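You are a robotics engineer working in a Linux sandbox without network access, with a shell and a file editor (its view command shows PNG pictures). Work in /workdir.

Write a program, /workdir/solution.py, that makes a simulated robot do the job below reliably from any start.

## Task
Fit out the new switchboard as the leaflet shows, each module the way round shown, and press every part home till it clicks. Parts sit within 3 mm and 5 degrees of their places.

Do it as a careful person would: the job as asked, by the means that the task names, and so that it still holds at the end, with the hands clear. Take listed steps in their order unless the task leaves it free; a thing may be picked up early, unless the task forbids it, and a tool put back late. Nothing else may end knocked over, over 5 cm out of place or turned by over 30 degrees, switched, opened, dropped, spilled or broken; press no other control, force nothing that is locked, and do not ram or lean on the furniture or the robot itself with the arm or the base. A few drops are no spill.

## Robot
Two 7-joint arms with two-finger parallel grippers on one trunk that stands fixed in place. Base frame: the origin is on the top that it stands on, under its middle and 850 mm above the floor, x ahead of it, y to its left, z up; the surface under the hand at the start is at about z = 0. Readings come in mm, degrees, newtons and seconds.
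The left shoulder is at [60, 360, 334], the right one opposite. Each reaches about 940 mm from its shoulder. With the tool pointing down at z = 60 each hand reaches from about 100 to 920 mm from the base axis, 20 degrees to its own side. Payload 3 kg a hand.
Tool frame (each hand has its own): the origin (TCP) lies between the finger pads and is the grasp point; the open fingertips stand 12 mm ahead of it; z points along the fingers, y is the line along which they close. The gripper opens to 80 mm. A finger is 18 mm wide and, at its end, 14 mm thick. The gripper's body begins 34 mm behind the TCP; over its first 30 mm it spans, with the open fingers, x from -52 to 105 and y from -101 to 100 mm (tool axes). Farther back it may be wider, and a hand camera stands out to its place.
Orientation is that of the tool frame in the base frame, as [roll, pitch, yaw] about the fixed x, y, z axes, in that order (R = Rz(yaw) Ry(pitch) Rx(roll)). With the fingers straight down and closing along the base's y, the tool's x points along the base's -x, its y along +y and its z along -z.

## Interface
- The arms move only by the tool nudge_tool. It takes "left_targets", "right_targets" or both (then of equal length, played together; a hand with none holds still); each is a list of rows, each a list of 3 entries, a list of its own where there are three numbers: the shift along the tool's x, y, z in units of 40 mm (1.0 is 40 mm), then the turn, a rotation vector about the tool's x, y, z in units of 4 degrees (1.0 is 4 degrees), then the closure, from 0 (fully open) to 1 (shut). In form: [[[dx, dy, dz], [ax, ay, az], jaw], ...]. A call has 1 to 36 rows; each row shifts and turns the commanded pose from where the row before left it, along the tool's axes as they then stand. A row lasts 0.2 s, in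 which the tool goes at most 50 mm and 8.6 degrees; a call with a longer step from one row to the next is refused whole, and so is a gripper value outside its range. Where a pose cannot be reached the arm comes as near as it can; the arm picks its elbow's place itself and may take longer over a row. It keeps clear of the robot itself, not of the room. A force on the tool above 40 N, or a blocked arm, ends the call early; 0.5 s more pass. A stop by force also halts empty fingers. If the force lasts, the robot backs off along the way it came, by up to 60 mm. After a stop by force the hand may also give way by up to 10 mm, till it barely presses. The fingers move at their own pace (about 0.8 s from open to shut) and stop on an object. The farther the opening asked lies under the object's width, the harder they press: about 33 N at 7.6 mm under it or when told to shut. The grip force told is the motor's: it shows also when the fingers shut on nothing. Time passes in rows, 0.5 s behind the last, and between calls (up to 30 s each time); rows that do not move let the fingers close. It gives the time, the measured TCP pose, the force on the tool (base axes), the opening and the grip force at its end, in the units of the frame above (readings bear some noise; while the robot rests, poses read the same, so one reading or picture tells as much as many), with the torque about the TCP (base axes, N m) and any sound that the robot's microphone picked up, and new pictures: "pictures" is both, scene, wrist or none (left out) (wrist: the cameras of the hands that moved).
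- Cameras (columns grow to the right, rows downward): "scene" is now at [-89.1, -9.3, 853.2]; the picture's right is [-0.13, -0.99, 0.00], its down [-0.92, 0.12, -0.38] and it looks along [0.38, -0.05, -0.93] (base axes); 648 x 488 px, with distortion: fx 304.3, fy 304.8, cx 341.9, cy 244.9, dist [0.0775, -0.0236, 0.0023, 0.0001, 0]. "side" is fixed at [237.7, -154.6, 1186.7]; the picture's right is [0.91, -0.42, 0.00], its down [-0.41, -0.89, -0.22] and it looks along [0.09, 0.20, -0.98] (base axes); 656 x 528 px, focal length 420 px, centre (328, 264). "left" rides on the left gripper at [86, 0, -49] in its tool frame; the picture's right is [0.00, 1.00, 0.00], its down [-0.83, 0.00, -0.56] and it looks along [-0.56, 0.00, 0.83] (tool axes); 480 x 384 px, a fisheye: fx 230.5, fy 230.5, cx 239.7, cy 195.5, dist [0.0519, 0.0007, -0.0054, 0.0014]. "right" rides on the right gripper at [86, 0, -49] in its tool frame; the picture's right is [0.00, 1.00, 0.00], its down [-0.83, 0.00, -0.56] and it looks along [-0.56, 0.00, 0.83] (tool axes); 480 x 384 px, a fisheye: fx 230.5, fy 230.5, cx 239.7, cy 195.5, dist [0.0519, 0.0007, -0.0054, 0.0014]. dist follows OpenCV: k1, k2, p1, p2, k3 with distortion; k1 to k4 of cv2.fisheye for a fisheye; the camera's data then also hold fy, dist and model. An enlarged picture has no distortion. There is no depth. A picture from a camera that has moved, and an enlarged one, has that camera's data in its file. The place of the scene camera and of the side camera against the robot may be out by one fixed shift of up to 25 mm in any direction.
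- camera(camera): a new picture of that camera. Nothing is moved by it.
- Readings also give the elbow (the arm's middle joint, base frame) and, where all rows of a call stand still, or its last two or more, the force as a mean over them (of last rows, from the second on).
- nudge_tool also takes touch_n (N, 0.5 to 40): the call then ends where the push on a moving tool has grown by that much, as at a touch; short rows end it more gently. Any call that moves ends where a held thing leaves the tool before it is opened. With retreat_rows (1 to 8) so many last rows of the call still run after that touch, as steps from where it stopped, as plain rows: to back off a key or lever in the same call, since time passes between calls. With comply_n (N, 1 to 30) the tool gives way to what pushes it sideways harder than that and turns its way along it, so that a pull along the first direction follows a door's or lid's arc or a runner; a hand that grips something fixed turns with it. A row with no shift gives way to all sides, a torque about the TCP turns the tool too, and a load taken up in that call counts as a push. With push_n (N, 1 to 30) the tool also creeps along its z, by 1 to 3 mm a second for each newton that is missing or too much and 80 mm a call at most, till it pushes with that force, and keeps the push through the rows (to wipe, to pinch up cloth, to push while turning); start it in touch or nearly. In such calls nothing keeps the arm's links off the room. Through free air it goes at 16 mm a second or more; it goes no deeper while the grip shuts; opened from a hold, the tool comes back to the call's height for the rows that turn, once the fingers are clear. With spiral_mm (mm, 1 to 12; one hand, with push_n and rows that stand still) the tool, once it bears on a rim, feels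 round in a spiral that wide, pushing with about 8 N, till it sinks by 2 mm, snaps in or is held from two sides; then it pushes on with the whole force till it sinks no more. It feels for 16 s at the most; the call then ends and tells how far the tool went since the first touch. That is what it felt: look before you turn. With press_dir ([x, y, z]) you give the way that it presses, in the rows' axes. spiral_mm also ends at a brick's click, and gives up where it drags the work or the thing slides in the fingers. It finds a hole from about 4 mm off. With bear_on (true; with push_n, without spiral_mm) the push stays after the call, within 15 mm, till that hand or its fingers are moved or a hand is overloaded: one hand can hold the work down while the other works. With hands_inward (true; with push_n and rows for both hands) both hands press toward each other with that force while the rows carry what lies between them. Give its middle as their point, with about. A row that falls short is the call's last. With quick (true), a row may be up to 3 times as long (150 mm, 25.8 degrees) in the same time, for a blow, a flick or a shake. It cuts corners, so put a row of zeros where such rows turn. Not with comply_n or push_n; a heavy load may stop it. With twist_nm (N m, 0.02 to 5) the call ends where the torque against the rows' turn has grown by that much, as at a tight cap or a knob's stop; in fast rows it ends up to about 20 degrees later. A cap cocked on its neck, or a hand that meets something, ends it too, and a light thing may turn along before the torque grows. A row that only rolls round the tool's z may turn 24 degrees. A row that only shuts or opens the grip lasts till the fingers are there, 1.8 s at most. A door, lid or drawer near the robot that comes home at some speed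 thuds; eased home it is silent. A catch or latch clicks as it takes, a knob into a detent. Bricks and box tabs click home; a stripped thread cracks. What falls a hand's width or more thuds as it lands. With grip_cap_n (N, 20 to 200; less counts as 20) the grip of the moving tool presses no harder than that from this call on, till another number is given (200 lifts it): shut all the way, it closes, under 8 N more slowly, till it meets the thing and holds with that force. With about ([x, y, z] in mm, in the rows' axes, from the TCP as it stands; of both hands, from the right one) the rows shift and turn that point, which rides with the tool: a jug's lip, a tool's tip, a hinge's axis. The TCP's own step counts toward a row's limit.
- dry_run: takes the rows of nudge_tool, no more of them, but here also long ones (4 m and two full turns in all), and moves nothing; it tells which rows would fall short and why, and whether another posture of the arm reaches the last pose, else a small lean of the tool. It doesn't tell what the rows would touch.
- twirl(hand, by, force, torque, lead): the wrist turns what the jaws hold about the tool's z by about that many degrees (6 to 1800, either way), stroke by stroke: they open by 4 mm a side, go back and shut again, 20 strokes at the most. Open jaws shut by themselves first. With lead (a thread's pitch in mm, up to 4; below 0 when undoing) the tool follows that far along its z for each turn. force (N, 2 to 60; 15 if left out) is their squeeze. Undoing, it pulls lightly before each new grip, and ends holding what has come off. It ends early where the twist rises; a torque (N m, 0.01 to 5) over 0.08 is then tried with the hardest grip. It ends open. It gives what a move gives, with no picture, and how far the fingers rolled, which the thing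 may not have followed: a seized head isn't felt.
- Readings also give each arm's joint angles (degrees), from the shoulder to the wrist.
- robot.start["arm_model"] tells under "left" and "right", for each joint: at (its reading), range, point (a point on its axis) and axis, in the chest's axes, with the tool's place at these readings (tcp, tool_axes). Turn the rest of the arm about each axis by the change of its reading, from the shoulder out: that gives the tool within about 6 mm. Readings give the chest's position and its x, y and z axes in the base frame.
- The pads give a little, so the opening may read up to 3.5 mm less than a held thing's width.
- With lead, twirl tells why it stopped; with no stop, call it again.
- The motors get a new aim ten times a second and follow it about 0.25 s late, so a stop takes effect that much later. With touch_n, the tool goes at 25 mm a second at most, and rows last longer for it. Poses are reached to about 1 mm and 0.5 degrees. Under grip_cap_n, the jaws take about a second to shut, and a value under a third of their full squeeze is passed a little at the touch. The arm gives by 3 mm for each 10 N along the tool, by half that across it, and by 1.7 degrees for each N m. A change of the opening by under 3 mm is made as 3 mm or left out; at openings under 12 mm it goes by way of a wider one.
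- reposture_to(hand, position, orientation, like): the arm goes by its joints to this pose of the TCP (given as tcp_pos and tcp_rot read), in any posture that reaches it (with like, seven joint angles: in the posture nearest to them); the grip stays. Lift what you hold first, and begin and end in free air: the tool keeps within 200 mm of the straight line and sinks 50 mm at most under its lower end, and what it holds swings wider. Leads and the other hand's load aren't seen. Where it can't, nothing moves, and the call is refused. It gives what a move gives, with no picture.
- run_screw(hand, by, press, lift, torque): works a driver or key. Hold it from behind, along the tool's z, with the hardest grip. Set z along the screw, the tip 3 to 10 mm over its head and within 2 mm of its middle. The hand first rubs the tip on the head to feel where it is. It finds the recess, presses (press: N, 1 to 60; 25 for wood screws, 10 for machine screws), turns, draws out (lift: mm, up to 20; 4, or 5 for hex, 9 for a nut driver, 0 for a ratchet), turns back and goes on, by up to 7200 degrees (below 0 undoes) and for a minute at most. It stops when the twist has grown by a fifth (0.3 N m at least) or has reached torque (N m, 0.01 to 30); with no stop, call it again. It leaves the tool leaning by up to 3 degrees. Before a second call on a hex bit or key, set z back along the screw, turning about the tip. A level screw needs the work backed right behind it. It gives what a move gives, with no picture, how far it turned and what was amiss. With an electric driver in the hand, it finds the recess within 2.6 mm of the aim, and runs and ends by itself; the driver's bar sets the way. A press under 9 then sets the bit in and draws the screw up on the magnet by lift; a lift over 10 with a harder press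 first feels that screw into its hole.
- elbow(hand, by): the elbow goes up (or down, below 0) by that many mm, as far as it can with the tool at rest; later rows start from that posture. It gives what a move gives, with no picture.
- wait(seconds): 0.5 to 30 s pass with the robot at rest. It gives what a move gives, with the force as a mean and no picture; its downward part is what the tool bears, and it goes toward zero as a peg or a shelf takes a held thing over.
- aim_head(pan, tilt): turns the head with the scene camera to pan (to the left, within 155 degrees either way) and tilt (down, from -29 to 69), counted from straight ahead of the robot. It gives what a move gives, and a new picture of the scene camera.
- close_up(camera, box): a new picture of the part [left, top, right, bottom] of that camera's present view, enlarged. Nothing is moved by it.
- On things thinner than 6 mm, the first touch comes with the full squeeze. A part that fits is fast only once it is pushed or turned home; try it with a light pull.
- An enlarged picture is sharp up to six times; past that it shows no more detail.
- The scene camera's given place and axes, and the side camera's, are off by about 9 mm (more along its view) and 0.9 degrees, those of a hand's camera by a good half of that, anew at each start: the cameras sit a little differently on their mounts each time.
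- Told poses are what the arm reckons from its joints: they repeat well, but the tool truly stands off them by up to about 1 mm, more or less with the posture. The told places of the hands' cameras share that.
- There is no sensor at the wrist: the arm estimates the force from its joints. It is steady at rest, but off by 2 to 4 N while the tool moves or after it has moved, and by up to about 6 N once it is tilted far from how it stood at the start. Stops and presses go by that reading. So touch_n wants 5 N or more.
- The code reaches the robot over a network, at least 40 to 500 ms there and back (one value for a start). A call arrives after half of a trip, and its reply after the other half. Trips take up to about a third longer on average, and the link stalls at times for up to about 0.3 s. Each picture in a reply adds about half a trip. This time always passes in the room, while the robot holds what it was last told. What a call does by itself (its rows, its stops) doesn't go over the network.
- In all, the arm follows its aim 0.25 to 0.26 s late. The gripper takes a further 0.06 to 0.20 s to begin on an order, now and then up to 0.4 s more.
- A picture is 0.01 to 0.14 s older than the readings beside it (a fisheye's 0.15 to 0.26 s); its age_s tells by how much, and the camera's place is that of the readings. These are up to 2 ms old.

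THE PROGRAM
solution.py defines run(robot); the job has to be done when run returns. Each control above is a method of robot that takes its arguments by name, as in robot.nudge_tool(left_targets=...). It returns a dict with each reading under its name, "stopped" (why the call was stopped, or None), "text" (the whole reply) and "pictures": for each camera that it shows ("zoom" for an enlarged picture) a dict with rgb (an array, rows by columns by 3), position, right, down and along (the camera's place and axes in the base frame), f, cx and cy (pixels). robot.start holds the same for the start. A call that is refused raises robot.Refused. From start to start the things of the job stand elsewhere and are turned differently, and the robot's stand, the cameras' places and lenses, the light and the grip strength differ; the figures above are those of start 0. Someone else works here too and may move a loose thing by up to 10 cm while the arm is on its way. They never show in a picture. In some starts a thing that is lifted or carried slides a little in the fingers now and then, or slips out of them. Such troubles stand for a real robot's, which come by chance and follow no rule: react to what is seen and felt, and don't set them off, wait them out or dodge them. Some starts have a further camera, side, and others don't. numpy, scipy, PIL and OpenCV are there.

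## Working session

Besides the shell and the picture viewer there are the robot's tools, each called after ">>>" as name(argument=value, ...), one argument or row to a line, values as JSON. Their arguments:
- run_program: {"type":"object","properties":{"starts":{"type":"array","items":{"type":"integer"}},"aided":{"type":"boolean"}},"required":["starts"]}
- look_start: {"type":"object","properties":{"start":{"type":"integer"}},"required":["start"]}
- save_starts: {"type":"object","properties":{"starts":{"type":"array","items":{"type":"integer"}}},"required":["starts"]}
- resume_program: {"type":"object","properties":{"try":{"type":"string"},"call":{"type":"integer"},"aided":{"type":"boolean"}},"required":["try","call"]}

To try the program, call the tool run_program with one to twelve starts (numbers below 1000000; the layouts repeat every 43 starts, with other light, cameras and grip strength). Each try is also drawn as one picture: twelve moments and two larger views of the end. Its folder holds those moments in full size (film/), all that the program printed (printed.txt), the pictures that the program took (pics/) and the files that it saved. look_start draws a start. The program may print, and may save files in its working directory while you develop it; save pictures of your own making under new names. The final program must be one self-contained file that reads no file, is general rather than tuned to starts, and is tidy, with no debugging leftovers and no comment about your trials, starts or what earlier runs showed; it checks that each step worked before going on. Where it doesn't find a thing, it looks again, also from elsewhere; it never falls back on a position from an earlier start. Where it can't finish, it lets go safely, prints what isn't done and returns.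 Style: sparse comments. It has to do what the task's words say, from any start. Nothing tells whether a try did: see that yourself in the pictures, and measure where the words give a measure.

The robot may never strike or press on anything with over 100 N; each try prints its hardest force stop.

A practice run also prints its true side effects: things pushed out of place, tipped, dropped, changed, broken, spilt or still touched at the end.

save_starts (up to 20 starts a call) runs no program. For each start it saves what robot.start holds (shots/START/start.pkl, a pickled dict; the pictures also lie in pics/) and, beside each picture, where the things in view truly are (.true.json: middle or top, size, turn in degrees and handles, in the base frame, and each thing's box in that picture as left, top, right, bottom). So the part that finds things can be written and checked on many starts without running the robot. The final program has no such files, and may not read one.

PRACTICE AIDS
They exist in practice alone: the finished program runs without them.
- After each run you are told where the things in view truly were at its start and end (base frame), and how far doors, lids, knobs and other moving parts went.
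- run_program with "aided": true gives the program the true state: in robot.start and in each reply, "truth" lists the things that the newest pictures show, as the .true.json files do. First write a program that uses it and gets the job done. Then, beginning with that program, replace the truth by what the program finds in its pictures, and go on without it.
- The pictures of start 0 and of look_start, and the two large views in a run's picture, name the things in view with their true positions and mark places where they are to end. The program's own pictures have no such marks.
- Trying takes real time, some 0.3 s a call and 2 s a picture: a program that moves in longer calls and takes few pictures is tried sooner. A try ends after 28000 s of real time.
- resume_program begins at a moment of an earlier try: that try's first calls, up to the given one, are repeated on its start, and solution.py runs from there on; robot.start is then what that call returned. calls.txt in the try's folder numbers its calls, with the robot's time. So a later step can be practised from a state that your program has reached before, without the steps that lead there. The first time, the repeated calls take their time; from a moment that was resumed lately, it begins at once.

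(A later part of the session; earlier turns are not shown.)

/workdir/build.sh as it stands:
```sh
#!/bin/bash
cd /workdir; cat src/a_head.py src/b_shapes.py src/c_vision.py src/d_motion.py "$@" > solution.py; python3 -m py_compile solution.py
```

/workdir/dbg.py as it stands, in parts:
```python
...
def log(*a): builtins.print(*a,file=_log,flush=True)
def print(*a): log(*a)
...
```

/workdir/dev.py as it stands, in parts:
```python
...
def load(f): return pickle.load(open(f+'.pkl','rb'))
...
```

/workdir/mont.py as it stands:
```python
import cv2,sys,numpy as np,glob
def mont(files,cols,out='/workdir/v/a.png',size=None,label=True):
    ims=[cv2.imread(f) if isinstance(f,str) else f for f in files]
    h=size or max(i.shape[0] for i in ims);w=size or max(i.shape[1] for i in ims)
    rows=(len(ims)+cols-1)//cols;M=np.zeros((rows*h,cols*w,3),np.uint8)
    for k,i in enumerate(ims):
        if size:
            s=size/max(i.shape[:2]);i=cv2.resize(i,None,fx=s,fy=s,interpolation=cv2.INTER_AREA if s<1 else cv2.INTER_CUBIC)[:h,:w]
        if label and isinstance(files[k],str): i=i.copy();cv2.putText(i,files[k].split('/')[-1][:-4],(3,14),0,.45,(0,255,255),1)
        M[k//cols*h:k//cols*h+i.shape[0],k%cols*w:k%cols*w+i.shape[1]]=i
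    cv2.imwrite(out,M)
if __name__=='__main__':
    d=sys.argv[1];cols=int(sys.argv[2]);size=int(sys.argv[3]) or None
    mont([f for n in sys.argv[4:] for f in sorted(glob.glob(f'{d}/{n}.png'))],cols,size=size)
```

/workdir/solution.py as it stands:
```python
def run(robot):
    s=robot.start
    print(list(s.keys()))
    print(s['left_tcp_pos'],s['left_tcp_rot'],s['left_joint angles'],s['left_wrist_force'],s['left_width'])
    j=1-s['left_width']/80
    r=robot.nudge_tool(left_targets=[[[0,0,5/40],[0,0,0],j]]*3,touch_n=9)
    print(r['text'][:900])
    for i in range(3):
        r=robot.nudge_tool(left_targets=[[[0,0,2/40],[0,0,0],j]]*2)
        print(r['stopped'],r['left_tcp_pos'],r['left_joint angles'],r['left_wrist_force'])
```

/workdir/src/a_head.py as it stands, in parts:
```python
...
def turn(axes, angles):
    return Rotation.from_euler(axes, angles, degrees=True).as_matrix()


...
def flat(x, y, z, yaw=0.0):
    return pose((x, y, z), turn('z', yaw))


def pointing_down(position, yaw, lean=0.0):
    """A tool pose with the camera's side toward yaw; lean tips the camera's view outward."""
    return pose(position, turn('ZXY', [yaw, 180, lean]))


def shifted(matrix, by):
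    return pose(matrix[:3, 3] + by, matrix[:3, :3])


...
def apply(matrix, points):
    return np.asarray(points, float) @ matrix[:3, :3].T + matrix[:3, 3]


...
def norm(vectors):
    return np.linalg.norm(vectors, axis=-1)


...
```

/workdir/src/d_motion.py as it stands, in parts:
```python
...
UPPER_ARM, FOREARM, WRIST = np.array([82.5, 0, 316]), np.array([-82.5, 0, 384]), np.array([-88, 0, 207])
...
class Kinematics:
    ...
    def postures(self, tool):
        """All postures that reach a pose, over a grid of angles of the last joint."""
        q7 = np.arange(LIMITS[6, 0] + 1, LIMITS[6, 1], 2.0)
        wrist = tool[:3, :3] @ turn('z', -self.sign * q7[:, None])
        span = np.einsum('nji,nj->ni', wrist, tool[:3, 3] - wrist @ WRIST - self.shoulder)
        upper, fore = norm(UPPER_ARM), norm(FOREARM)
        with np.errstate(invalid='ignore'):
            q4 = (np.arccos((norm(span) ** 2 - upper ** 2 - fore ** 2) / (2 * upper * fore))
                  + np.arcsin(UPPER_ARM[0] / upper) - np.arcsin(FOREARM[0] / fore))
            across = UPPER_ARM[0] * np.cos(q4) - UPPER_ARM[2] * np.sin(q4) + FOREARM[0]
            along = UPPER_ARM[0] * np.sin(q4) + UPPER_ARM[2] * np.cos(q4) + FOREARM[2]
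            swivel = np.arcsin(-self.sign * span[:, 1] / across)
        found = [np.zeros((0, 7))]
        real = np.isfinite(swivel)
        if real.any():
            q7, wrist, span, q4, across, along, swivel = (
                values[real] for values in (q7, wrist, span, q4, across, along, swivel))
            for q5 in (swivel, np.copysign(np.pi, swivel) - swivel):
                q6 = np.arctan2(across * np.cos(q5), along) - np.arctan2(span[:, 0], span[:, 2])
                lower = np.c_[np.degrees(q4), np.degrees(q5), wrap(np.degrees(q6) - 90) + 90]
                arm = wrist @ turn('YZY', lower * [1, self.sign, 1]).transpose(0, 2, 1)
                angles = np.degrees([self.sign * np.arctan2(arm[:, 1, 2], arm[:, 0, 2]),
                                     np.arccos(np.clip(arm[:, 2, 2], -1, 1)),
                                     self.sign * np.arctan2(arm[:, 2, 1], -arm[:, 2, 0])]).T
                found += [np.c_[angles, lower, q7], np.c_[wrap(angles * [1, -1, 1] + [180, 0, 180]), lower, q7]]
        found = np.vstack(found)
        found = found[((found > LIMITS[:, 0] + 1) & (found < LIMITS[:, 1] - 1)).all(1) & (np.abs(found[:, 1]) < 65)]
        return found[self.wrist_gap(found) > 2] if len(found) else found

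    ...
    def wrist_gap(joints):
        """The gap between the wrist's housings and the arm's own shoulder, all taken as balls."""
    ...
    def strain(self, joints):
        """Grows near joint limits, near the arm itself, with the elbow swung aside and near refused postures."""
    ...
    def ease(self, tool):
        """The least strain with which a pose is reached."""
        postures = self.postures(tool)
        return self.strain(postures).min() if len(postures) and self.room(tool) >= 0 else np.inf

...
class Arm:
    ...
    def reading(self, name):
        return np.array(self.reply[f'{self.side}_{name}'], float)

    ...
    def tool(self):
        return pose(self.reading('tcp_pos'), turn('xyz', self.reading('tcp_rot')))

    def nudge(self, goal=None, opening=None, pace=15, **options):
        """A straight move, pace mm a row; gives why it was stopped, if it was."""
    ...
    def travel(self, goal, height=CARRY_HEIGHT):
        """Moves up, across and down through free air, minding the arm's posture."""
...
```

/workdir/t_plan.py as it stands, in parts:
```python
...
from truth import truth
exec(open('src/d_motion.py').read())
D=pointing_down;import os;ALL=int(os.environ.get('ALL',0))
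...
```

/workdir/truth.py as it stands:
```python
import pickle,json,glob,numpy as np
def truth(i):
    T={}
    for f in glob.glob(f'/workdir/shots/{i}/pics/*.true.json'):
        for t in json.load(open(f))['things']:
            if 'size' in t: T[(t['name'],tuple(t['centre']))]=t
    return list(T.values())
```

```bash
cd /workdir && cat > t7.py <<'EOF'
from dev import *
from truth import truth
exec(open('src/d_motion.py').read().replace('< 65)','< 88)'))
D=pointing_down
st=pickle.load(open('shots/3/start.pkl','rb'));KL,KR=Kinematics(st,'left'),Kinematics(st,'right')
print(KL.wrist_gap(np.array([[51.7,7.9,-59.2,167.4,-142,-11.1,-45.1],[50.9, 7.9, -58.6, 167.5, -141.4, -10.9, -45.9],[45.7, 8.2, -54.6, 168.0, -137.8, -9.9, -50.8],[43,8.3,-52.6,168.3,-136,-9.5,-53.2]])))
def best(K,T):
    P=K.postures(T)
    if not len(P): return None
    s=K.strain(P);i=s.argmin();return P[i].round().astype(int).tolist(),int(s[i]),int(K.wrist_gap(P[i:i+1])[0])
for s in range(30):
    T=truth(s);row=sorted([t for t in T if 'rocker' in t['name'] or 'bell' in t['name'] or 'blank' in t['name']],key=lambda t:t['centre'][1])
    o=[]
    for t in row:
        x,y,_=t['centre'];g=D([x,y,41],t['yaw']+90)
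        o.append('%d/%s'%(min(KL.ease(g),9999),'%d'%min(KR.ease(g),9999)))
    print(s,np.round(row[-1]['centre'][:2]),*o,best(KL,g),best(KR,g))
EOF
python3 t7.py
```

```text
[9.69 8.73 4.39 2.37]
0 [239. 365.] 31/0 29/0 38/0 58/0 79/1 87/2 ([3, 12, 10, 165, 147, -4, 46], 87, 66) ([76, 58, 0, 72, 0, 50, -104], 2, 509)
1 [233. 415.] 31/0 46/0 72/0 98/1 101/3 81/15 ([-13, 12, 10, 165, 147, -4, 30], 81, 68) ([77, 73, 2, 44, -2, 63, -102], 15, 547)
2 [239. 465.] 47/0 69/0 85/1 83/4 64/9999 42/9999 ([-27, 14, -17, 161, -143, -7, -80], 42, 92) None
3 [239. 415.] 30/0 42/0 64/0 83/1 85/3 69/18 ([-15, 12, 12, 164, 147, -5, 30], 69, 74) ([76, 74, 3, 43, -3, 64, -102], 18, 546)
4 [232. 423.] 32/0 48/0 73/0 97/1 98/4 77/38 ([-24, 12, -11, 165, -146, -4, -66], 77, 70) ([77, 80, 2, 32, -2, 69, -104], 38, 553)
5 [232. 408.] 31/0 47/0 74/0 103/1 108/2 88/10 ([-21, 12, -10, 165, -147, -4, -64], 88, 65) ([78, 69, -1, 50, 1, 60, -102], 10, 544)
6 [243. 421.] 33/0 48/0 69/0 84/1 79/3 60/49 ([-18, 13, 13, 163, 145, -5, 28], 60, 80) ([78, 81, -4, 29, 4, 70, -102], 49, 557)
7 [239. 415.] 30/0 42/0 64/0 83/1 85/3 69/18 ([-15, 12, 12, 164, 147, -5, 30], 69, 74) ([76, 74, 3, 43, -3, 64, -102], 18, 546)
8 [239. 415.] 30/0 42/0 64/0 83/1 85/3 69/18 ([-15, 12, 12, 164, 147, -5, 30], 69, 74) ([76, 74, 3, 43, -3, 64, -102], 18, 546)
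9 [247. 416.] 32/0 46/0 65/0 77/1 74/3 56/22 ([-17, 13, 14, 163, 145, -5, 28], 56, 82) ([77, 76, -2, 39, 2, 65, -100], 22, 554)
10 [234. 427.] 35/0 56/0 84/0 101/1 97/4 71/9999 ([-24, 12, -12, 164, -146, -4, -70], 71, 73) None
11 [240. 410.] 31/0 46/0 70/0 88/1 88/2 70/12 ([-18, 12, -12, 164, -146, -5, -66], 70, 74) ([77, 71, 0, 47, 0, 62, -100], 12, 546)
12 [241. 427.] 36/0 56/0 80/0 90/1 82/4 60/9999 ([-21, 13, -14, 163, -145, -5, -72], 60, 80) None
13 [224. 413.] 30/0 46/0 75/0 109/1 120/3 105/11 ([-25, 11, -8, 166, -149, -3, -60], 105, 59) ([78, 71, 0, 48, 0, 61, -106], 11, 546)
14 [236. 409.] 30/0 44/0 68/0 90/1 96/2 78/11 ([-19, 12, -11, 165, -147, -4, -64], 78, 70) ([77, 70, 0, 49, 0, 61, -102], 11, 545)
15 [227. 359.] 31/0 29/0 42/0 69/0 103/0 122/1 ([9, 11, 6, 167, 149, -2, 48], 122, 54) ([77, 56, 0, 76, 0, 48, -104], 1, 501)
16 [234. 456.] 41/0 61/0 83/1 90/3 76/17 52/9999 ([-28, 13, -15, 162, -145, -6, -74], 52, 86) None
17 [239. 415.] 30/0 42/0 64/0 83/1 85/3 69/18 ([-15, 12, 12, 164, 147, -5, 30], 69, 74) ([76, 74, 3, 43, -3, 64, -102], 18, 546)
18 [244. 428.] 33/0 48/0 67/0 79/1 73/4 55/9999 ([-21, 13, 14, 163, 145, -6, 26], 55, 83) None
19 [239. 465.] 47/0 69/0 85/1 83/4 64/9999 42/9999 ([-27, 14, -17, 161, -143, -7, -80], 42, 92) None
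20 [223. 406.] 30/0 46/0 77/0 114/0 129/2 114/8 ([-24, 11, -7, 167, -149, -3, -60], 114, 56) ([78, 68, 0, 53, 0, 59, -104], 8, 540)
21 [238. 408.] 29/0 38/0 57/0 78/1 86/2 75/10 ([-18, 12, -11, 165, -146, -4, -62], 75, 71) ([77, 70, 0, 49, 0, 61, -104], 10, 544)
22 [239. 415.] 30/0 42/0 64/0 83/1 85/3 69/18 ([-15, 12, 12, 164, 147, -5, 30], 69, 74) ([76, 74, 3, 43, -3, 64, -102], 18, 546)
23 [235. 365.] 30/0 29/0 41/0 64/0 88/0 97/2 ([-8, 11, -9, 166, -148, -3, -48], 97, 62) ([77, 58, -1, 72, 1, 50, -104], 2, 509)
24 [239. 415.] 30/0 42/0 64/0 83/1 85/3 69/18 ([-15, 12, 12, 164, 147, -5, 30], 69, 74) ([76, 74, 3, 43, -3, 64, -102], 18, 546)
25 [239. 415.] 30/0 42/0 64/0 83/1 85/3 69/18 ([-15, 12, 12, 164, 147, -5, 30], 69, 74) ([76, 74, 3, 43, -3, 64, -102], 18, 546)
26 [243. 456.] 40/0 58/0 74/1 76/3 62/21 43/9999 ([-31, 14, 17, 161, 143, -7, 22], 43, 93) None
27 [239. 315.] 48/0 33/0 28/0 35/0 52/0 74/0 ([11, 12, -11, 165, -146, -4, -34], 74, 72) ([74, 49, 1, 89, -1, 42, -104], 0, 463)
28 [239. 365.] 31/0 29/0 38/0 58/0 79/1 87/2 ([3, 12, 10, 165, 147, -4, 46], 87, 66) ([76, 58, 0, 72, 0, 50, -104], 2, 509)
29 [238. 424.] 35/0 55/0 82/0 98/1 90/4 66/9999 ([-18, 12, 13, 164, 145, -5, 26], 66, 76) None
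```

```bash
cd /workdir && cat > t8.py <<'EOF'
from dev import *
exec(open('src/d_motion.py').read())
D=pointing_down
st=pickle.load(open('shots/3/start.pkl','rb'));K=Kinematics(st,'left')
for p in ([238,335,70],[238,335,41],[232,415,70]):
    P=K.postures(D(p,0));P=P[P[:,1]>0];print(p)
    for q,g,s in list(zip(P,K.wrist_gap(P),K.strain(P)))[::2]: print('  ',q.round().astype(int),int(g),int(s))
EOF
python3 t8.py
```

```text
[238, 335, 70]
   [  54    8  -62  168 -141  -11  -46] 5 792
   [  51    8  -58  167 -144  -11  -42] 14 250
   [  48    7  -53  166 -147  -11  -38] 24 153
   [  45    7  -49  166 -150  -11  -34] 34 137
   [  41    7  -45  165 -153  -11  -30] 44 142
   [  38    7  -40  165 -156  -11  -26] 52 164
   [  35    7  -36  165 -159  -11  -22] 57 214
   [  31    7  -31  164 -161  -11  -18] 62 311
   [-13   6  29 164 163 -11  32] 65 390
   [-17   7  33 164 160 -11  36] 60 257
   [-20   7  38 165 157 -11  40] 55 186
   [-24   7  43 165 154 -11  44] 50 151
   [-27   7  47 166 151 -11  48] 45 137
   [-30   7  51 166 148 -11  52] 40 136
   [-33   7  56 167 145 -11  56] 36 144
   [-36   8  60 167 142 -11  60] 32 159
   [-39   8  64 168 139 -11  64] 28 180
   [-42   8  67 169 136 -11  68] 24 211
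   [-45   9  71 169 133 -11  72] 20 254
   [-48   9  75 170 130 -12  76] 17 317
   [-50  10  78 171 127 -12  80] 14 409
   [-53  10  81 172 124 -12  84] 11 542
   [-55  11  84 173 120 -12  88] 8 729
[238, 335, 41]
   [ -35    9   16  173 -119    3  -80] 11 517
   [ -26    9    9  172 -121    2  -76] 19 296
   [ -19    9    3  171 -124    1  -72] 28 224
   [ -13   10   -2  170 -127    0  -68] 36 186
   [  -9   10   -5  169 -130   -1  -64] 44 159
   [  -6   10   -7  169 -132   -2  -60] 52 137
   [  -3   11   -8  168 -135   -2  -56] 60 120
   [  -1   11   -9  167 -138   -3  -52] 65 106
   [   1   11  -10  167 -141   -3  -48] 67 95
   [   2   12  -10  166 -144   -3  -44] 67 88
   [   3   12  -10  165 -147   -4  -40] 67 85
   [   4   12  -10  165 -149   -4  -36] 67 87
   [   5   12   -9  164 -152   -4  -32] 67 97
   [   5   12   -9  164 -155   -4  -28] 67 120
   [   6   12   -8  163 -158   -4  -24] 67 165
   [   6   13   -7  163 -161   -5  -20] 67 247
   [ 10  13   7 163 162  -5  34] 67 312
   [ 10  13   7 163 159  -5  38] 67 201
   [ 10  12   8 164 156  -4  42] 67 140
   [ 11  12   9 164 154  -4  46] 67 107
   [ 12  12   9 165 151  -4  50] 67 91
   [ 12  12  10 165 148  -4  54] 67 85
   [ 13  12  10 166 145  -4  58] 67 86
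   [ 15  11  10 166 142  -3  62] 67 92
   [ 16  11  10 167 140  -3  66] 67 101
   [ 18  11   9 167 137  -2  70] 67 113
   [ 20  11   8 168 134  -2  74] 67 129
   [ 23  10   6 169 131  -1  78] 67 149
   [ 27  10   3 170 128  -1  82] 67 174
   [ 32  10   0 171 126   0  86] 67 206
   [ 38   9  -5 171 123   1  90] 64 246
   [ 46   9 -12 172 120   2  94] 53 298
[232, 415, 70]
   [  28    8  -62  168 -141  -11  -72] 5 771
   [  25    8  -58  167 -144  -11  -68] 15 245
   [  22    7  -53  166 -147  -11  -64] 24 151
   [  19    7  -49  166 -150  -11  -60] 34 134
   [  16    7  -45  165 -153  -11  -56] 44 138
   [  12    7  -40  165 -155  -11  -52] 53 160
   [   9    7  -36  165 -158  -11  -48] 58 207
   [   6    7  -31  164 -161  -11  -44] 62 300
   [-41   7  31 164 162 -11   8] 63 319
   [-44   7  35 164 159 -11  12] 58 217
   [-47   7  40 165 156 -11  16] 53 164
   [-51   7  44 165 153 -11  20] 49 140
   [-54   7  49 166 150 -11  24] 44 133
   [-57   7  53 166 147 -11  28] 39 136
   [-60   8  57 167 144 -11  32] 35 146
   [-63   8  61 167 141 -11  36] 31 163
   [-66   8  65 168 138 -11  40] 27 187
   [-69   9  69 169 135 -11  44] 23 220
   [-72   9  73 170 132 -12  48] 20 266
   [-74   9  76 170 129 -12  52] 16 332
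   [-77  10  79 171 126 -12  56] 13 426
   [-79  11  82 172 122 -12  60] 11 561
   [-82  11  85 173 119 -13  64] 8 744
```

View /workdir/start0/pics/000_side.png

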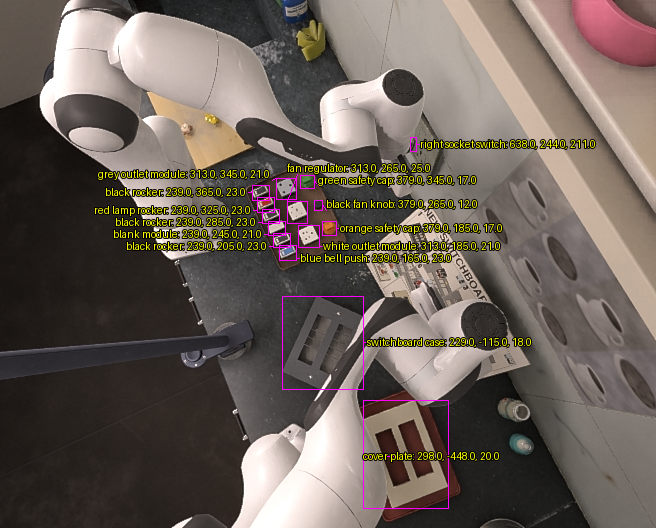

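View /workdir/start0/pics/000_scene.png

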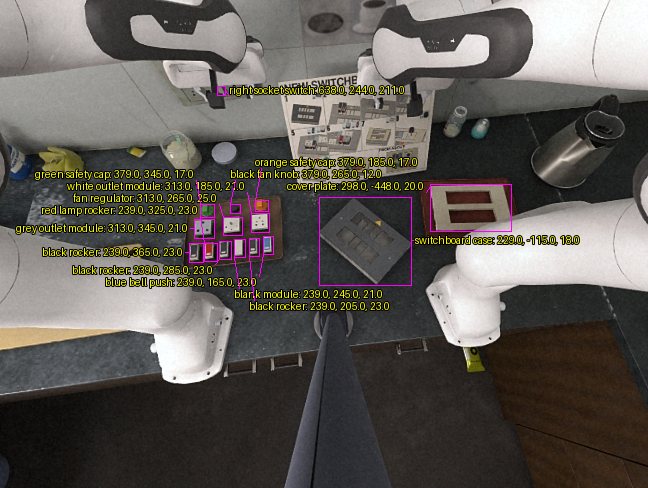

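```bash
cd /workdir && sed -i 's/(np.abs(found\[:, 1\]) < 65)/(np.abs(found[:, 1]) < 82)/' src/d_motion.py && cat > e4.py <<'EOF'

def run(robot):
    L,R=Arm(robot,'left'),Arm(robot,'right')
    R.travel(pointing_down((280,-620,400),135))
    def trial(arm,p,yaw,fam):
        K=arm.kinematics
        K.strain=lambda j,K=K:Kinematics.strain(K,j)+(0 if fam==0 else 300*((j[:,4]*fam<0)&(np.abs(j[:,4])>40)))
        try: arm.travel(pointing_down(p,yaw))
        except Trouble as e: log(arm.side,p,yaw,fam,'FAIL',e);return
        def st():
            q=arm.reading('joint angles');return '%s g%d'%(q.round().astype(int).tolist(),K.wrist_gap(q[None])[0])
        log(arm.side,p,yaw,fam,st())
        for i,dz in enumerate((0,-8,-9,0,0,-2,-2,4,17)):
            s=arm.nudge(shifted(arm.aim,(0,0,dz)),pace=4)
            if s or i in(2,6,8): log('    ',i,int(arm.tool[2,3]),st(),arm.reading('wrist_force'),s and s[16:70])
    for fam in (1,-1):
        for p in ((223,410,58),(235,425,58),(239,465,58),(313,400,58)):
            trial(L,p,0,fam)
    L.kinematics.strain=lambda j:Kinematics.strain(L.kinematics,j)
    L.travel(pointing_down((280,620,400),225))
    for p,yaw in (((190,-200,80),0),((190,-200,80),100),((190,-200,80),-80),((230,-170,80),0),((230,-170,80),180),((230,-170,80),90),((260,-130,80),-90),((260,-130,80),30)):
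        trial(R,p,yaw,0)
    for p in ((239,300,75),(239,380,75),(239,415,58)):
        trial(R,p,0,0)
EOF
./build.sh e4.py dbg.py
```

```text
(no output)
```

>>> run_program(
  starts=[27],
)

```text
start 27: the program ran to its end; ended at 404 s after 300 calls; force stops 0; side effects: none; picture: runs/016_start27/film.png
truly, at the start (base frame, mm): switchboard case middle [289.0, -142.0, 18.0], turned 54.0 degrees; black rocker middle [239.0, 235.0, 23.0], turned -90.0 degrees; black rocker middle [239.0, 315.0, 23.0], turned -90.0 degrees; blue bell push middle [239.0, 115.0, 23.0], turned -90.0 degrees; blank module middle [239.0, 195.0, 21.0], turned -90.0 degrees; fan regulator middle [330.0, 219.0, 25.0], turned -94.0 degrees; white outlet module middle [313.0, 135.0, 21.0], turned -90.0 degrees; black rocker middle [239.0, 155.0, 23.0], turned -90.0 degrees; red lamp rocker middle [239.0, 275.0, 23.0], turned -90.0 degrees; grey outlet module middle [313.0, 295.0, 21.0], turned -90.0 degrees; black fan knob middle [379.0, 215.0, 12.0], turned -90.0 degrees; green safety cap middle [379.0, 295.0, 17.0], turned -90.0 degrees; cover plate middle [301.0, -500.0, 20.0], turned -85.0 degrees; orange safety cap middle [379.0, 135.0, 17.0], turned -90.0 degrees; right socket switch middle [638.0, 194.0, 211.0], turned to -7.0 degrees (shut -7.0, open 7.0); left socket switch middle [638.0, 218.0, 209.0], turned to -7.0 degrees (shut -7.0, open 7.0)
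truly, at the end (base frame, mm): switchboard case middle [289.0, -142.0, 18.0], turned 54.0 degrees; black rocker middle [239.0, 235.0, 23.0], turned -90.0 degrees; black rocker middle [239.0, 315.0, 23.0], turned -90.0 degrees; blue bell push middle [239.0, 115.0, 23.0], turned -90.0 degrees; blank module middle [239.0, 195.0, 21.0], turned -90.0 degrees; fan regulator middle [330.0, 219.0, 25.0], turned -94.0 degrees; white outlet module middle [313.0, 135.0, 21.0], turned -90.0 degrees; black rocker middle [239.0, 155.0, 23.0], turned -90.0 degrees; red lamp rocker middle [239.0, 275.0, 23.0], turned -90.0 degrees; grey outlet module middle [313.0, 295.0, 21.0], turned -90.0 degrees; black fan knob middle [379.0, 215.0, 12.0], turned -90.0 degrees; green safety cap middle [379.0, 295.0, 17.0], turned -90.0 degrees; cover plate middle [301.0, -500.0, 20.0], turned -85.0 degrees; orange safety cap middle [379.0, 135.0, 17.0], turned -90.0 degrees; brown tray middle [305.0, 215.0, 6.0], turned -90.0 degrees; milk powder jar middle [524.0, 268.0, 47.0], turned -88.0 degrees
truly, parts that move: right socket switch turns from -7 (shut) to 7 (open) degrees: -7 at the start, -7 to -7 on the way, -7 at the end; left socket switch turns from -7 (shut) to 7 (open) degrees: -7 at the start, -7 to -7 on the way, -7 at the end; kettle lid turns from 0 (shut) to 80 (open) degrees: -0 at the start, -0 to -0 on the way, -0 at the end
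```

```bash
cd /workdir && cat runs/016_start27/log.txt
```

```text
left (223, 410, 58) 0 1 [-32, 8, 28, 167, 150, -7, 26] g60
     2 41 [-10, 11, 9, 167, 147, -3, 31] g58 [ 0.5 -2.  -1. ] None
     6 37 [-8, 12, 6, 166, 148, -2, 30] g57 [-0.3 -1.1 -0.5] None
     8 58 [-34, 8, 30, 167, 149, -7, 27] g60 [ 1.1 -1.3 -1.9] None
left (235, 425, 58) 0 1 [-37, 9, 28, 164, 149, -8, 22] g76
     2 40 [-18, 12, 12, 164, 146, -4, 28] g73 [ 0.7 -1.3 -2. ] None
     6 36 [-15, 13, 9, 164, 146, -3, 28] g73 [ 1.6 -1.4 -1.7] None
     8 58 [-38, 9, 30, 165, 148, -8, 24] g75 [-0.1 -0.8 -1.7] None
left (239, 465, 58) 0 1 [-52, 11, 34, 162, 144, -11, 17] g91
     2 41 [-35, 14, 19, 162, 139, -6, 25] g94 [ 1.5 -1.5 -0.9] None
     6 36 [-30, 14, 15, 162, 139, -5, 25] g94 [ 1.5 -1.8 -1. ] None
     8 58 [-51, 12, 33, 162, 143, -11, 19] g93 [ 1.9 -2.1 -1.8] None
left (313, 400, 58) 0 1 [-34, 17, 36, 153, 142, -16, 37] g129
     2 40 [-26, 19, 28, 153, 138, -13, 42] g143 [ 1.2 -1.3 -0.4] None
     6 36 [-23, 20, 26, 153, 137, -12, 44] g143 [ 0.9 -2.3 -0.5] None
     8 58 [-34, 17, 36, 153, 142, -16, 37] g129 [-0.6  0.3  0.2] None
left (223, 410, 58) 0 -1 [-33, 8, 30, 167, 149, -7, 28] g60
     2 40 [-10, 11, 8, 167, 146, -2, 32] g58 [ 1.1 -2.4 -1.5] None
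     6 37 [-7, 12, 5, 167, 147, -2, 32] g58 [ 0.4 -1.8 -0.9] None
     8 58 [-33, 8, 31, 168, 147, -7, 30] g60 [ 1.2 -1.3 -2.2] None
left (235, 425, 58) 0 -1 [-38, 9, 30, 164, 148, -9, 24] g76
     2 41 [-19, 12, 14, 165, 143, -4, 31] g74 [ 0.  -1.1 -0.8] None
     6 37 [-15, 13, 10, 164, 144, -4, 31] g74 [ 1.5 -1.4 -0.3] None
     8 57 [-38, 9, 31, 165, 146, -9, 26] g76 [ 0.8 -1.  -1.1] None
left (239, 465, 58) 0 -1 [-50, 11, 33, 162, 142, -11, 19] g94
     2 41 [-34, 14, 19, 162, 137, -7, 27] g95 [ 0.3 -0.1  0.6] None
     6 37 [-30, 14, 15, 162, 137, -6, 28] g95 [-0.3 -1.9  0.8] None
     8 58 [-51, 12, 35, 162, 142, -11, 21] g92 [ 0.7 -0.7 -1. ] None
left (313, 400, 58) 0 -1 [-35, 17, 36, 153, 142, -16, 37] g128
     2 40 [-26, 19, 28, 153, 137, -13, 43] g143 [ 0.6 -1.5 -1. ] None
     6 36 [-24, 20, 26, 153, 136, -12, 44] g143 [ 0.9 -1.2 -0.5] None
     8 57 [-35, 17, 36, 153, 141, -16, 38] g129 [ 0.9 -0.9 -0.5] None
right (190, -200, 80) 0 0 [1, 10, 61, 162, 146, -16, 95] g46
     2 63 [17, 12, 49, 164, 136, -12, 109] g72 [1.7 1.1 1.3] None
     6 58 [21, 12, 45, 164, 133, -11, 112] g79 [-0.2 -0.5  1.4] None
     8 79 [2, 10, 60, 162, 146, -16, 96] g46 [0.6 0.6 0.1] None
right (190, -200, 80) 100 0 [-3, 11, 67, 163, 141, -16, 1] g39
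     2 62 [14, 12, 53, 165, 130, -12, 15] g66 [ 1.7 -0.5  2.6] None
     6 59 [18, 12, 50, 166, 128, -11, 19] g74 [1.  1.  1.4] None
     8 79 [-2, 11, 67, 163, 141, -16, 2] g39 [ 0.3 -0.2 -0.1] None
right (190, -200, 80) -80 0 [-4, 12, 69, 163, 139, -16, -176] g38
     2 63 [11, 12, 56, 165, 128, -13, -162] g63 [-0.3  1.2  1.7] None
     6 59 [16, 12, 53, 166, 126, -12, -159] g71 [ 0.1 -1.2  2.6] None
     8 79 [-5, 12, 70, 164, 138, -17, -175] g37 [ 2.6 -0.5  1.8] None
right (230, -170, 80) 0 0 [13, 14, 44, 153, 149, -19, 85] g109
     2 62 [20, 17, 38, 153, 144, -17, 92] g124 [1.6 1.  1.2] None
     6 58 [22, 17, 36, 153, 143, -16, 94] g128 [ 0.4 -0.7  2.3] None
     8 79 [13, 14, 44, 153, 149, -19, 85] g108 [0.4 0.  1.7] None
right (230, -170, 80) 180 0 [4, 16, 55, 154, 140, -21, -84] g97
     2 62 [13, 18, 47, 155, 134, -18, -76] g113 [ 0.1 -0.9  1.3] None
     6 58 [15, 18, 45, 155, 132, -17, -74] g117 [ 1.3 -0.6  1.4] None
     8 79 [4, 16, 55, 154, 139, -21, -83] g96 [0.3 0.  1.5] None
right (230, -170, 80) 90 0 [8, 16, 50, 153, 144, -20, 1] g102
     2 62 [16, 17, 43, 154, 138, -18, 8] g118 [ 2.6 -0.9  2.1] None
     6 59 [18, 18, 42, 154, 137, -17, 10] g122 [ 0.6 -1.3  1.5] None
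     8 79 [8, 15, 50, 154, 144, -20, 2] g102 [ 1.  -0.9  1.7] None
right (260, -130, 80) -90 0 [11, 22, 47, 144, 141, -26, -178] g154
     2 63 [16, 24, 43, 144, 137, -24, -173] g163 [0.8 0.  2.1] None
     6 59 [20, 24, 39, 144, 139, -22, -175] g169 [ 1.5 -0.9  2.8] None
     8 79 [14, 22, 45, 144, 143, -25, -180] g156 [0.9 0.3 1. ] None
right (260, -130, 80) 30 0 [20, 20, 36, 143, 151, -24, 51] g165
     2 63 [25, 22, 32, 143, 148, -21, 55] g174 [ 0.2 -0.6  1.3] None
     6 59 [26, 22, 31, 143, 147, -21, 56] g177 [ 1.9 -1.   3.9] None
     8 79 [20, 20, 36, 143, 151, -24, 52] g165 [ 1.  -0.2  0.5] None
REFUSED [  76.   39.   -2.   95.    1.   46. -106.] [239. 300. 110.] it found no way there; nothing moved
REFUSED [ 72.  34.   2. 105.  -2.  41. -76.] [241. 262. 110.] it found no way there; nothing moved
REFUSED [  93.   41.  -21.   95.   19.   47. -116.] [239. 300. 110.] it found no way there; nothing moved
REFUSED [ 61.  44.  15.  94. -16.  44. -96.] [239. 300.  75.] it found no way there; nothing moved
REFUSED [ 47.  49.  33.  93. -34.  48. -86.] [239. 300.  75.] it found no way there; nothing moved
REFUSED [  93.   37.  -18.  108.   25.   22. -122.] [239. 300. 110.] it found no way there; nothing moved
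right (239, 300, 75) 0 0 [36, 57, 48, 92, -50, 55, -79] g368
     2 58 [37, 59, 47, 91, -51, 53, -78] g370 [-0.1  1.1  1.7] None
     6 54 [37, 59, 47, 91, -51, 53, -78] g371 [0.4 0.4 1.2] None
     8 74 [36, 57, 48, 92, -50, 54, -79] g368 [2.2 0.6 0.2] None
REFUSED [ 36.  55.  50.  90. -47.  58. -80.] [239. 308. 110.] it found no way there; nothing moved
REFUSED [ 70.  44.   6.  96. -11.  16. -96.] [239. 372. 110.] it found no way there; nothing moved
REFUSED [ 58.  53.  26.  76. -24.  57. -92.] [239. 358. 110.] it found no way there; nothing moved
REFUSED [ 58.  48.  20.  92. -34.  21. -82.] [239. 380. 110.] it found no way there; nothing moved
REFUSED [  81.   43.   -5.   98.    9.   15. -110.] [239. 366. 110.] it found no way there; nothing moved
REFUSED [  70.   46.    7.   83.   -6.   51. -100.] [238. 341. 110.] it found no way there; nothing moved
REFUSED [ 51.  49.  25.  94. -59.  13. -62.] [239. 375. 110.] it found no way there; nothing moved
REFUSED [  91.   45.  -12.   99.   40.    6. -134.] [239. 366. 110.] it found no way there; nothing moved
right (239, 380, 75) 0 0 FAIL the right arm finds no way to [239. 380.  75.]
REFUSED [ 109.   45.  -42.  100.   38.   51. -130.] [260. 268. 115.] it found no way there; nothing moved
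REFUSED [ 104.   43.  -32.  102.   41.   29. -132.] [254. 313. 113.] it found no way there; nothing moved
REFUSED [ 116.   37.  -46.  118.   46.   35. -140.] [269. 210. 117.] it found no way there; nothing moved
REFUSED [  86.   61.  -18.   57.   17.   64. -110.] [241. 400. 110.] it found no way there; nothing moved
REFUSED [  82.   53.   -9.   71.    8.   57. -108.] [245. 371. 111.] it found no way there; nothing moved
REFUSED [ 107.   34.  -38.  113.   31.   43. -130.] [268. 210. 117.] it found no way there; nothing moved
REFUSED [ 56.  62.  35.  64. -34.  64. -90.] [243. 386. 111.] it found no way there; nothing moved
REFUSED [ 53.  57.  30.  80. -45.  29. -78.] [239. 415. 110.] it found no way there; nothing moved
right (239, 415, 58) 0 0 FAIL the right arm finds no way to [239. 415.  58.]
```

```bash
cd /workdir && cat > t9.py <<'EOF'
from dev import *
from truth import truth
import re
exec(open('src/d_motion.py').read())
st=pickle.load(open('shots/27/start.pkl','rb'));K=Kinematics(st,'right');O=Kinematics(st,'left').shoulder
def pts(q):
    q=np.array(q,float);u=turn('ZYZ',q[:3]);f=u@turn('y',q[3]);w=f@turn('ZY',q[4:6])
    E=K.shoulder+u@UPPER_ARM;W=E+f@FOREARM;F=W+w@[-88,0,0];T=W+w@WRIST
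    seg=np.linspace(E,W,20)
    return 'E',E.round(),'W',W.round(),'dW %d dF %d seg %d mast %d'%(norm(W-O),norm(F-O),norm(seg-O).min(),norm(seg[:,:2]).min())
for l in open('runs/016_start27/log.txt'):
    if l.startswith('REFUSED'):
        q=[float(x) for x in re.findall(r'-?\d+',l.split(']')[0])];print('ref',*pts(q))
for q in ([36, 57, 48, 92, -50, 55, -79],[37, 59, 47, 91, -51, 53, -78]): print('ok',*pts(q))
SL=[(-56.25,32),(-11.25,32),(45,32),(-45,-32),(45,-32)]
for s in range(30):
    T=truth(s);c=[t for t in T if t['name']=='switchboard case'][0];C=flat(*c['centre'][:2],0,c['yaw']);cv=[t for t in T if t['name']=='cover plate'][0]
    P=apply(C,[(x,y,0) for x,y in SL])[:,:2]
    print(s,c['centre'][:2],c['yaw'],norm(P-[60,-360]).round(),'cover',cv['centre'][:2],cv['yaw'],[ (t['name'][:5],t['yaw']) for t in T if 'cap' in t['name'] or 'knob' in t['name'] or 'blank' in t['name'] or 'blue' in t['name']])
EOF
python3 t9.py
```

```text
ref E [ 126. -106.  528.] W [220. 215. 321.] dW 216 dF 195 seg 216 mast 151
ref E [ 133. -126.  550.] W [217. 177. 315.] dW 242 dF 205 seg 242 mast 161
ref E [ 76. -93. 522.] W [199. 220. 320.] dW 197 dF 188 seg 197 mast 104
ref E [ 176. -108.  506.] W [237. 211. 285.] dW 236 dF 202 seg 236 mast 192
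ref E [ 221. -122.  489.] W [244. 213. 285.] dW 240 dF 193 seg 240 mast 228
ref E [  72. -106.  539.] W [179. 172. 284.] dW 227 dF 203 seg 227 mast 105
ref E [ 257. -139.  472.] W [253. 222. 317.] dW 237 dF 185 seg 237 mast 255
ref E [147. -95. 505.] W [214. 209. 265.] dW 227 dF 180 seg 227 mast 164
ref E [187. -89. 465.] W [230. 272. 316.] dW 192 dF 173 seg 192 mast 196
ref E [ 188. -102.  488.] W [232. 218. 264.] dW 233 dF 173 seg 233 mast 200
ref E [110. -89. 509.] W [192. 207. 264.] dW 213 dF 181 seg 213 mast 130
ref E [148. -90. 495.] W [224. 253. 319.] dW 196 dF 183 seg 196 mast 163
ref E [ 214. -115.  485.] W [258. 201. 256.] dW 265 dF 184 seg 265 mast 227
ref E [ 72. -79. 501.] W [149. 209. 244.] dW 197 dF 184 seg 197 mast 90
ref E [ 25. -90. 514.] W [203. 200. 318.] dW 214 dF 220 seg 214 mast 69
ref E [ 38. -91. 518.] W [181. 197. 291.] dW 207 dF 206 seg 207 mast 74
ref E [  10. -122.  552.] W [191. 127. 308.] dW 267 dF 266 seg 267 mast 79
ref E [107. -48. 419.] W [219. 316. 323.] dW 164 dF 193 seg 164 mast 116
ref E [115. -63. 459.] W [217. 288. 316.] dW 173 dF 185 seg 173 mast 128
ref E [  41. -125.  560.] W [207. 146. 328.] dW 259 dF 249 seg 259 mast 100
ref E [195. -76. 423.] W [234. 299. 313.] dW 185 dF 175 seg 185 mast 201
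ref E [210. -92. 446.] W [243. 253. 263.] dW 223 dF 169 seg 223 mast 217
ok E [ 263. -137.  460.] W [255. 212. 281.] dW 250 dF 194 seg 250 mast 259
ok E [ 263. -131.  449.] W [254. 214. 262.] dW 252 dF 197 seg 252 mast 259
0 [229.0, -115.0] -139.0 [347. 302. 247. 350. 265.] cover [298.0, -448.0] -95.0 [('blue ', -90.0), ('blank', -90.0), ('black', -90.0), ('green', -90.0), ('orang', -90.0)]
1 [271.0, 1.0] -18.0 [442. 447. 460. 379. 400.] cover [252.0, -345.0] -82.0 [('blue ', -90.0), ('blank', -90.0), ('black', -90.0), ('green', -90.0), ('orang', -90.0)]
2 [219.0, 32.0] -115.0 [479. 434. 378. 471. 381.] cover [250.0, -337.0] -96.0 [('blue ', -90.0), ('blank', -90.0), ('black', -90.0), ('green', -90.0), ('orang', -90.0)]
3 [260.0, 10.0] 20.0 [404. 435. 476. 366. 436.] cover [289.0, -334.0] -80.0 [('blue ', -90.0), ('blank', -90.0), ('black', -90.0), ('green', -90.0), ('orang', -90.0)]
4 [251.0, -4.0] 33.0 [374. 411. 459. 349. 431.] cover [273.0, -359.0] -69.0 [('blue ', -88.0), ('blank', -88.0), ('black', -88.0), ('green', -88.0), ('orang', -88.0)]
5 [262.0, -23.0] 77.0 [330. 373. 428. 363. 446.] cover [347.0, -392.0] -92.0 [('blue ', -91.0), ('blank', -91.0), ('black', -91.0), ('green', -91.0), ('orang', -91.0)]
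6 [230.0, -60.0] 133.0 [301. 311. 332. 366. 390.] cover [306.0, -393.0] -87.0 [('blue ', -92.0), ('blank', -92.0), ('black', -92.0), ('green', -92.0), ('orang', -92.0)]
7 [226.0, -3.0] 133.0 [345. 360. 385. 410. 441.] cover [284.0, -330.0] -93.0 [('blue ', -90.0), ('blank', -90.0), ('black', -90.0), ('green', -90.0), ('orang', -90.0)]
8 [221.0, -140.0] 10.0 [262. 288. 327. 218. 288.] cover [314.0, -394.0] -90.0 [('blue ', -90.0), ('blank', -90.0), ('black', -90.0), ('green', -90.0), ('orang', -90.0)]
9 [291.0, -50.0] 111.0 [331. 354. 388. 393. 438.] cover [291.0, -358.0] -90.0 [('blue ', -94.0), ('blank', -94.0), ('black', -94.0), ('green', -94.0), ('orang', -94.0)]
10 [253.0, 13.0] 146.0 [385. 387. 396. 449. 459.] cover [283.0, -383.0] -82.0 [('blue ', -91.0), ('blank', -91.0), ('black', -91.0), ('green', -91.0), ('orang', -91.0)]
11 [213.0, -80.0] -27.0 [354. 351. 355. 289. 292.] cover [250.0, -392.0] -90.0 [('blue ', -93.0), ('blank', -93.0), ('black', -93.0), ('green', -93.0), ('orang', -93.0)]
12 [244.0, -89.0] 69.0 [266. 311. 366. 294. 379.] cover [299.0, -396.0] -88.0 [('blue ', -93.0), ('blank', -93.0), ('black', -93.0), ('green', -93.0), ('orang', -93.0)]
13 [266.0, -26.0] -136.0 [441. 397. 341. 444. 359.] cover [343.0, -394.0] -87.0 [('blue ', -86.0), ('blank', -86.0), ('black', -86.0), ('green', -86.0), ('orang', -86.0)]
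14 [270.0, -81.0] 90.0 [285. 322. 370. 337. 404.] cover [275.0, -387.0] -93.0 [('blue ', -91.0), ('blank', -91.0), ('black', -91.0), ('green', -91.0), ('orang', -91.0)]
15 [303.0, -53.0] -102.0 [456. 416. 369. 420. 337.] cover [300.0, -381.0] -90.0 [('blue ', -89.0), ('blank', -89.0), ('black', -89.0), ('green', -89.0), ('orang', -89.0)]
16 [235.0, 20.0] 119.0 [360. 386. 423. 421. 471.] cover [349.0, -352.0] -100.0 [('blue ', -87.0), ('blank', -87.0), ('black', -87.0), ('green', -87.0), ('orang', -87.0)]
17 [240.0, -10.0] 143.0 [356. 360. 373. 420. 435.] cover [291.0, -350.0] -97.0 [('blue ', -90.0), ('blank', -90.0), ('black', -90.0), ('green', -90.0), ('orang', -90.0)]
18 [246.0, -85.0] 121.0 [282. 298. 326. 346. 381.] cover [316.0, -387.0] -83.0 [('blue ', -92.0), ('blank', -92.0), ('black', -92.0), ('green', -92.0), ('orang', -92.0)]
19 [251.0, 46.0] 170.0 [437. 421. 408. 493. 471.] cover [263.0, -269.0] -80.0 [('blue ', -90.0), ('blank', -90.0), ('black', -90.0), ('green', -90.0), ('orang', -90.0)]
20 [232.0, -27.0] 43.0 [336. 377. 428. 322. 409.] cover [290.0, -383.0] -87.0 [('blue ', -88.0), ('blank', -88.0), ('black', -88.0), ('green', -88.0), ('orang', -88.0)]
21 [279.0, -99.0] 101.0 [281. 309. 349. 342. 394.] cover [286.0, -393.0] -91.0 [('blue ', -89.0), ('blank', -89.0), ('black', -89.0), ('green', -89.0), ('orang', -89.0)]
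22 [270.0, 21.0] -47.0 [485. 469. 455. 422. 392.] cover [292.0, -380.0] -103.0 [('blue ', -90.0), ('blank', -90.0), ('black', -90.0), ('green', -90.0), ('orang', -90.0)]
23 [263.0, -100.0] -149.0 [374. 331. 277. 384. 303.] cover [304.0, -400.0] -96.0 [('blue ', -90.0), ('blank', -90.0), ('black', -90.0), ('green', -90.0), ('orang', -90.0)]
24 [259.0, -47.0] -23.0 [398. 401. 412. 334. 350.] cover [280.0, -403.0] -101.0 [('blue ', -90.0), ('blank', -90.0), ('black', -90.0), ('green', -90.0), ('orang', -90.0)]
25 [254.0, -49.0] -51.0 [417. 400. 386. 355. 323.] cover [300.0, -372.0] -89.0 [('blue ', -90.0), ('blank', -90.0), ('black', -90.0), ('green', -90.0), ('orang', -90.0)]
26 [272.0, 12.0] 149.0 [399. 396. 400. 461. 463.] cover [264.0, -316.0] -71.0 [('blue ', -90.0), ('blank', -90.0), ('black', -90.0), ('green', -90.0), ('orang', -90.0)]
27 [289.0, -142.0] 54.0 [256. 301. 357. 281. 367.] cover [301.0, -500.0] -85.0 [('blue ', -90.0), ('blank', -90.0), ('black', -90.0), ('green', -90.0), ('orang', -90.0)]
28 [252.0, -22.0] -16.0 [411. 418. 432. 349. 372.] cover [273.0, -420.0] -81.0 [('blue ', -90.0), ('blank', -90.0), ('black', -90.0), ('green', -90.0), ('orang', -90.0)]
29 [285.0, 26.0] -22.0 [474. 477. 487. 411. 424.] cover [264.0, -398.0] -86.0 [('blue ', -93.0), ('blank', -93.0), ('black', -93.0), ('green', -93.0), ('orang', -93.0)]
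```

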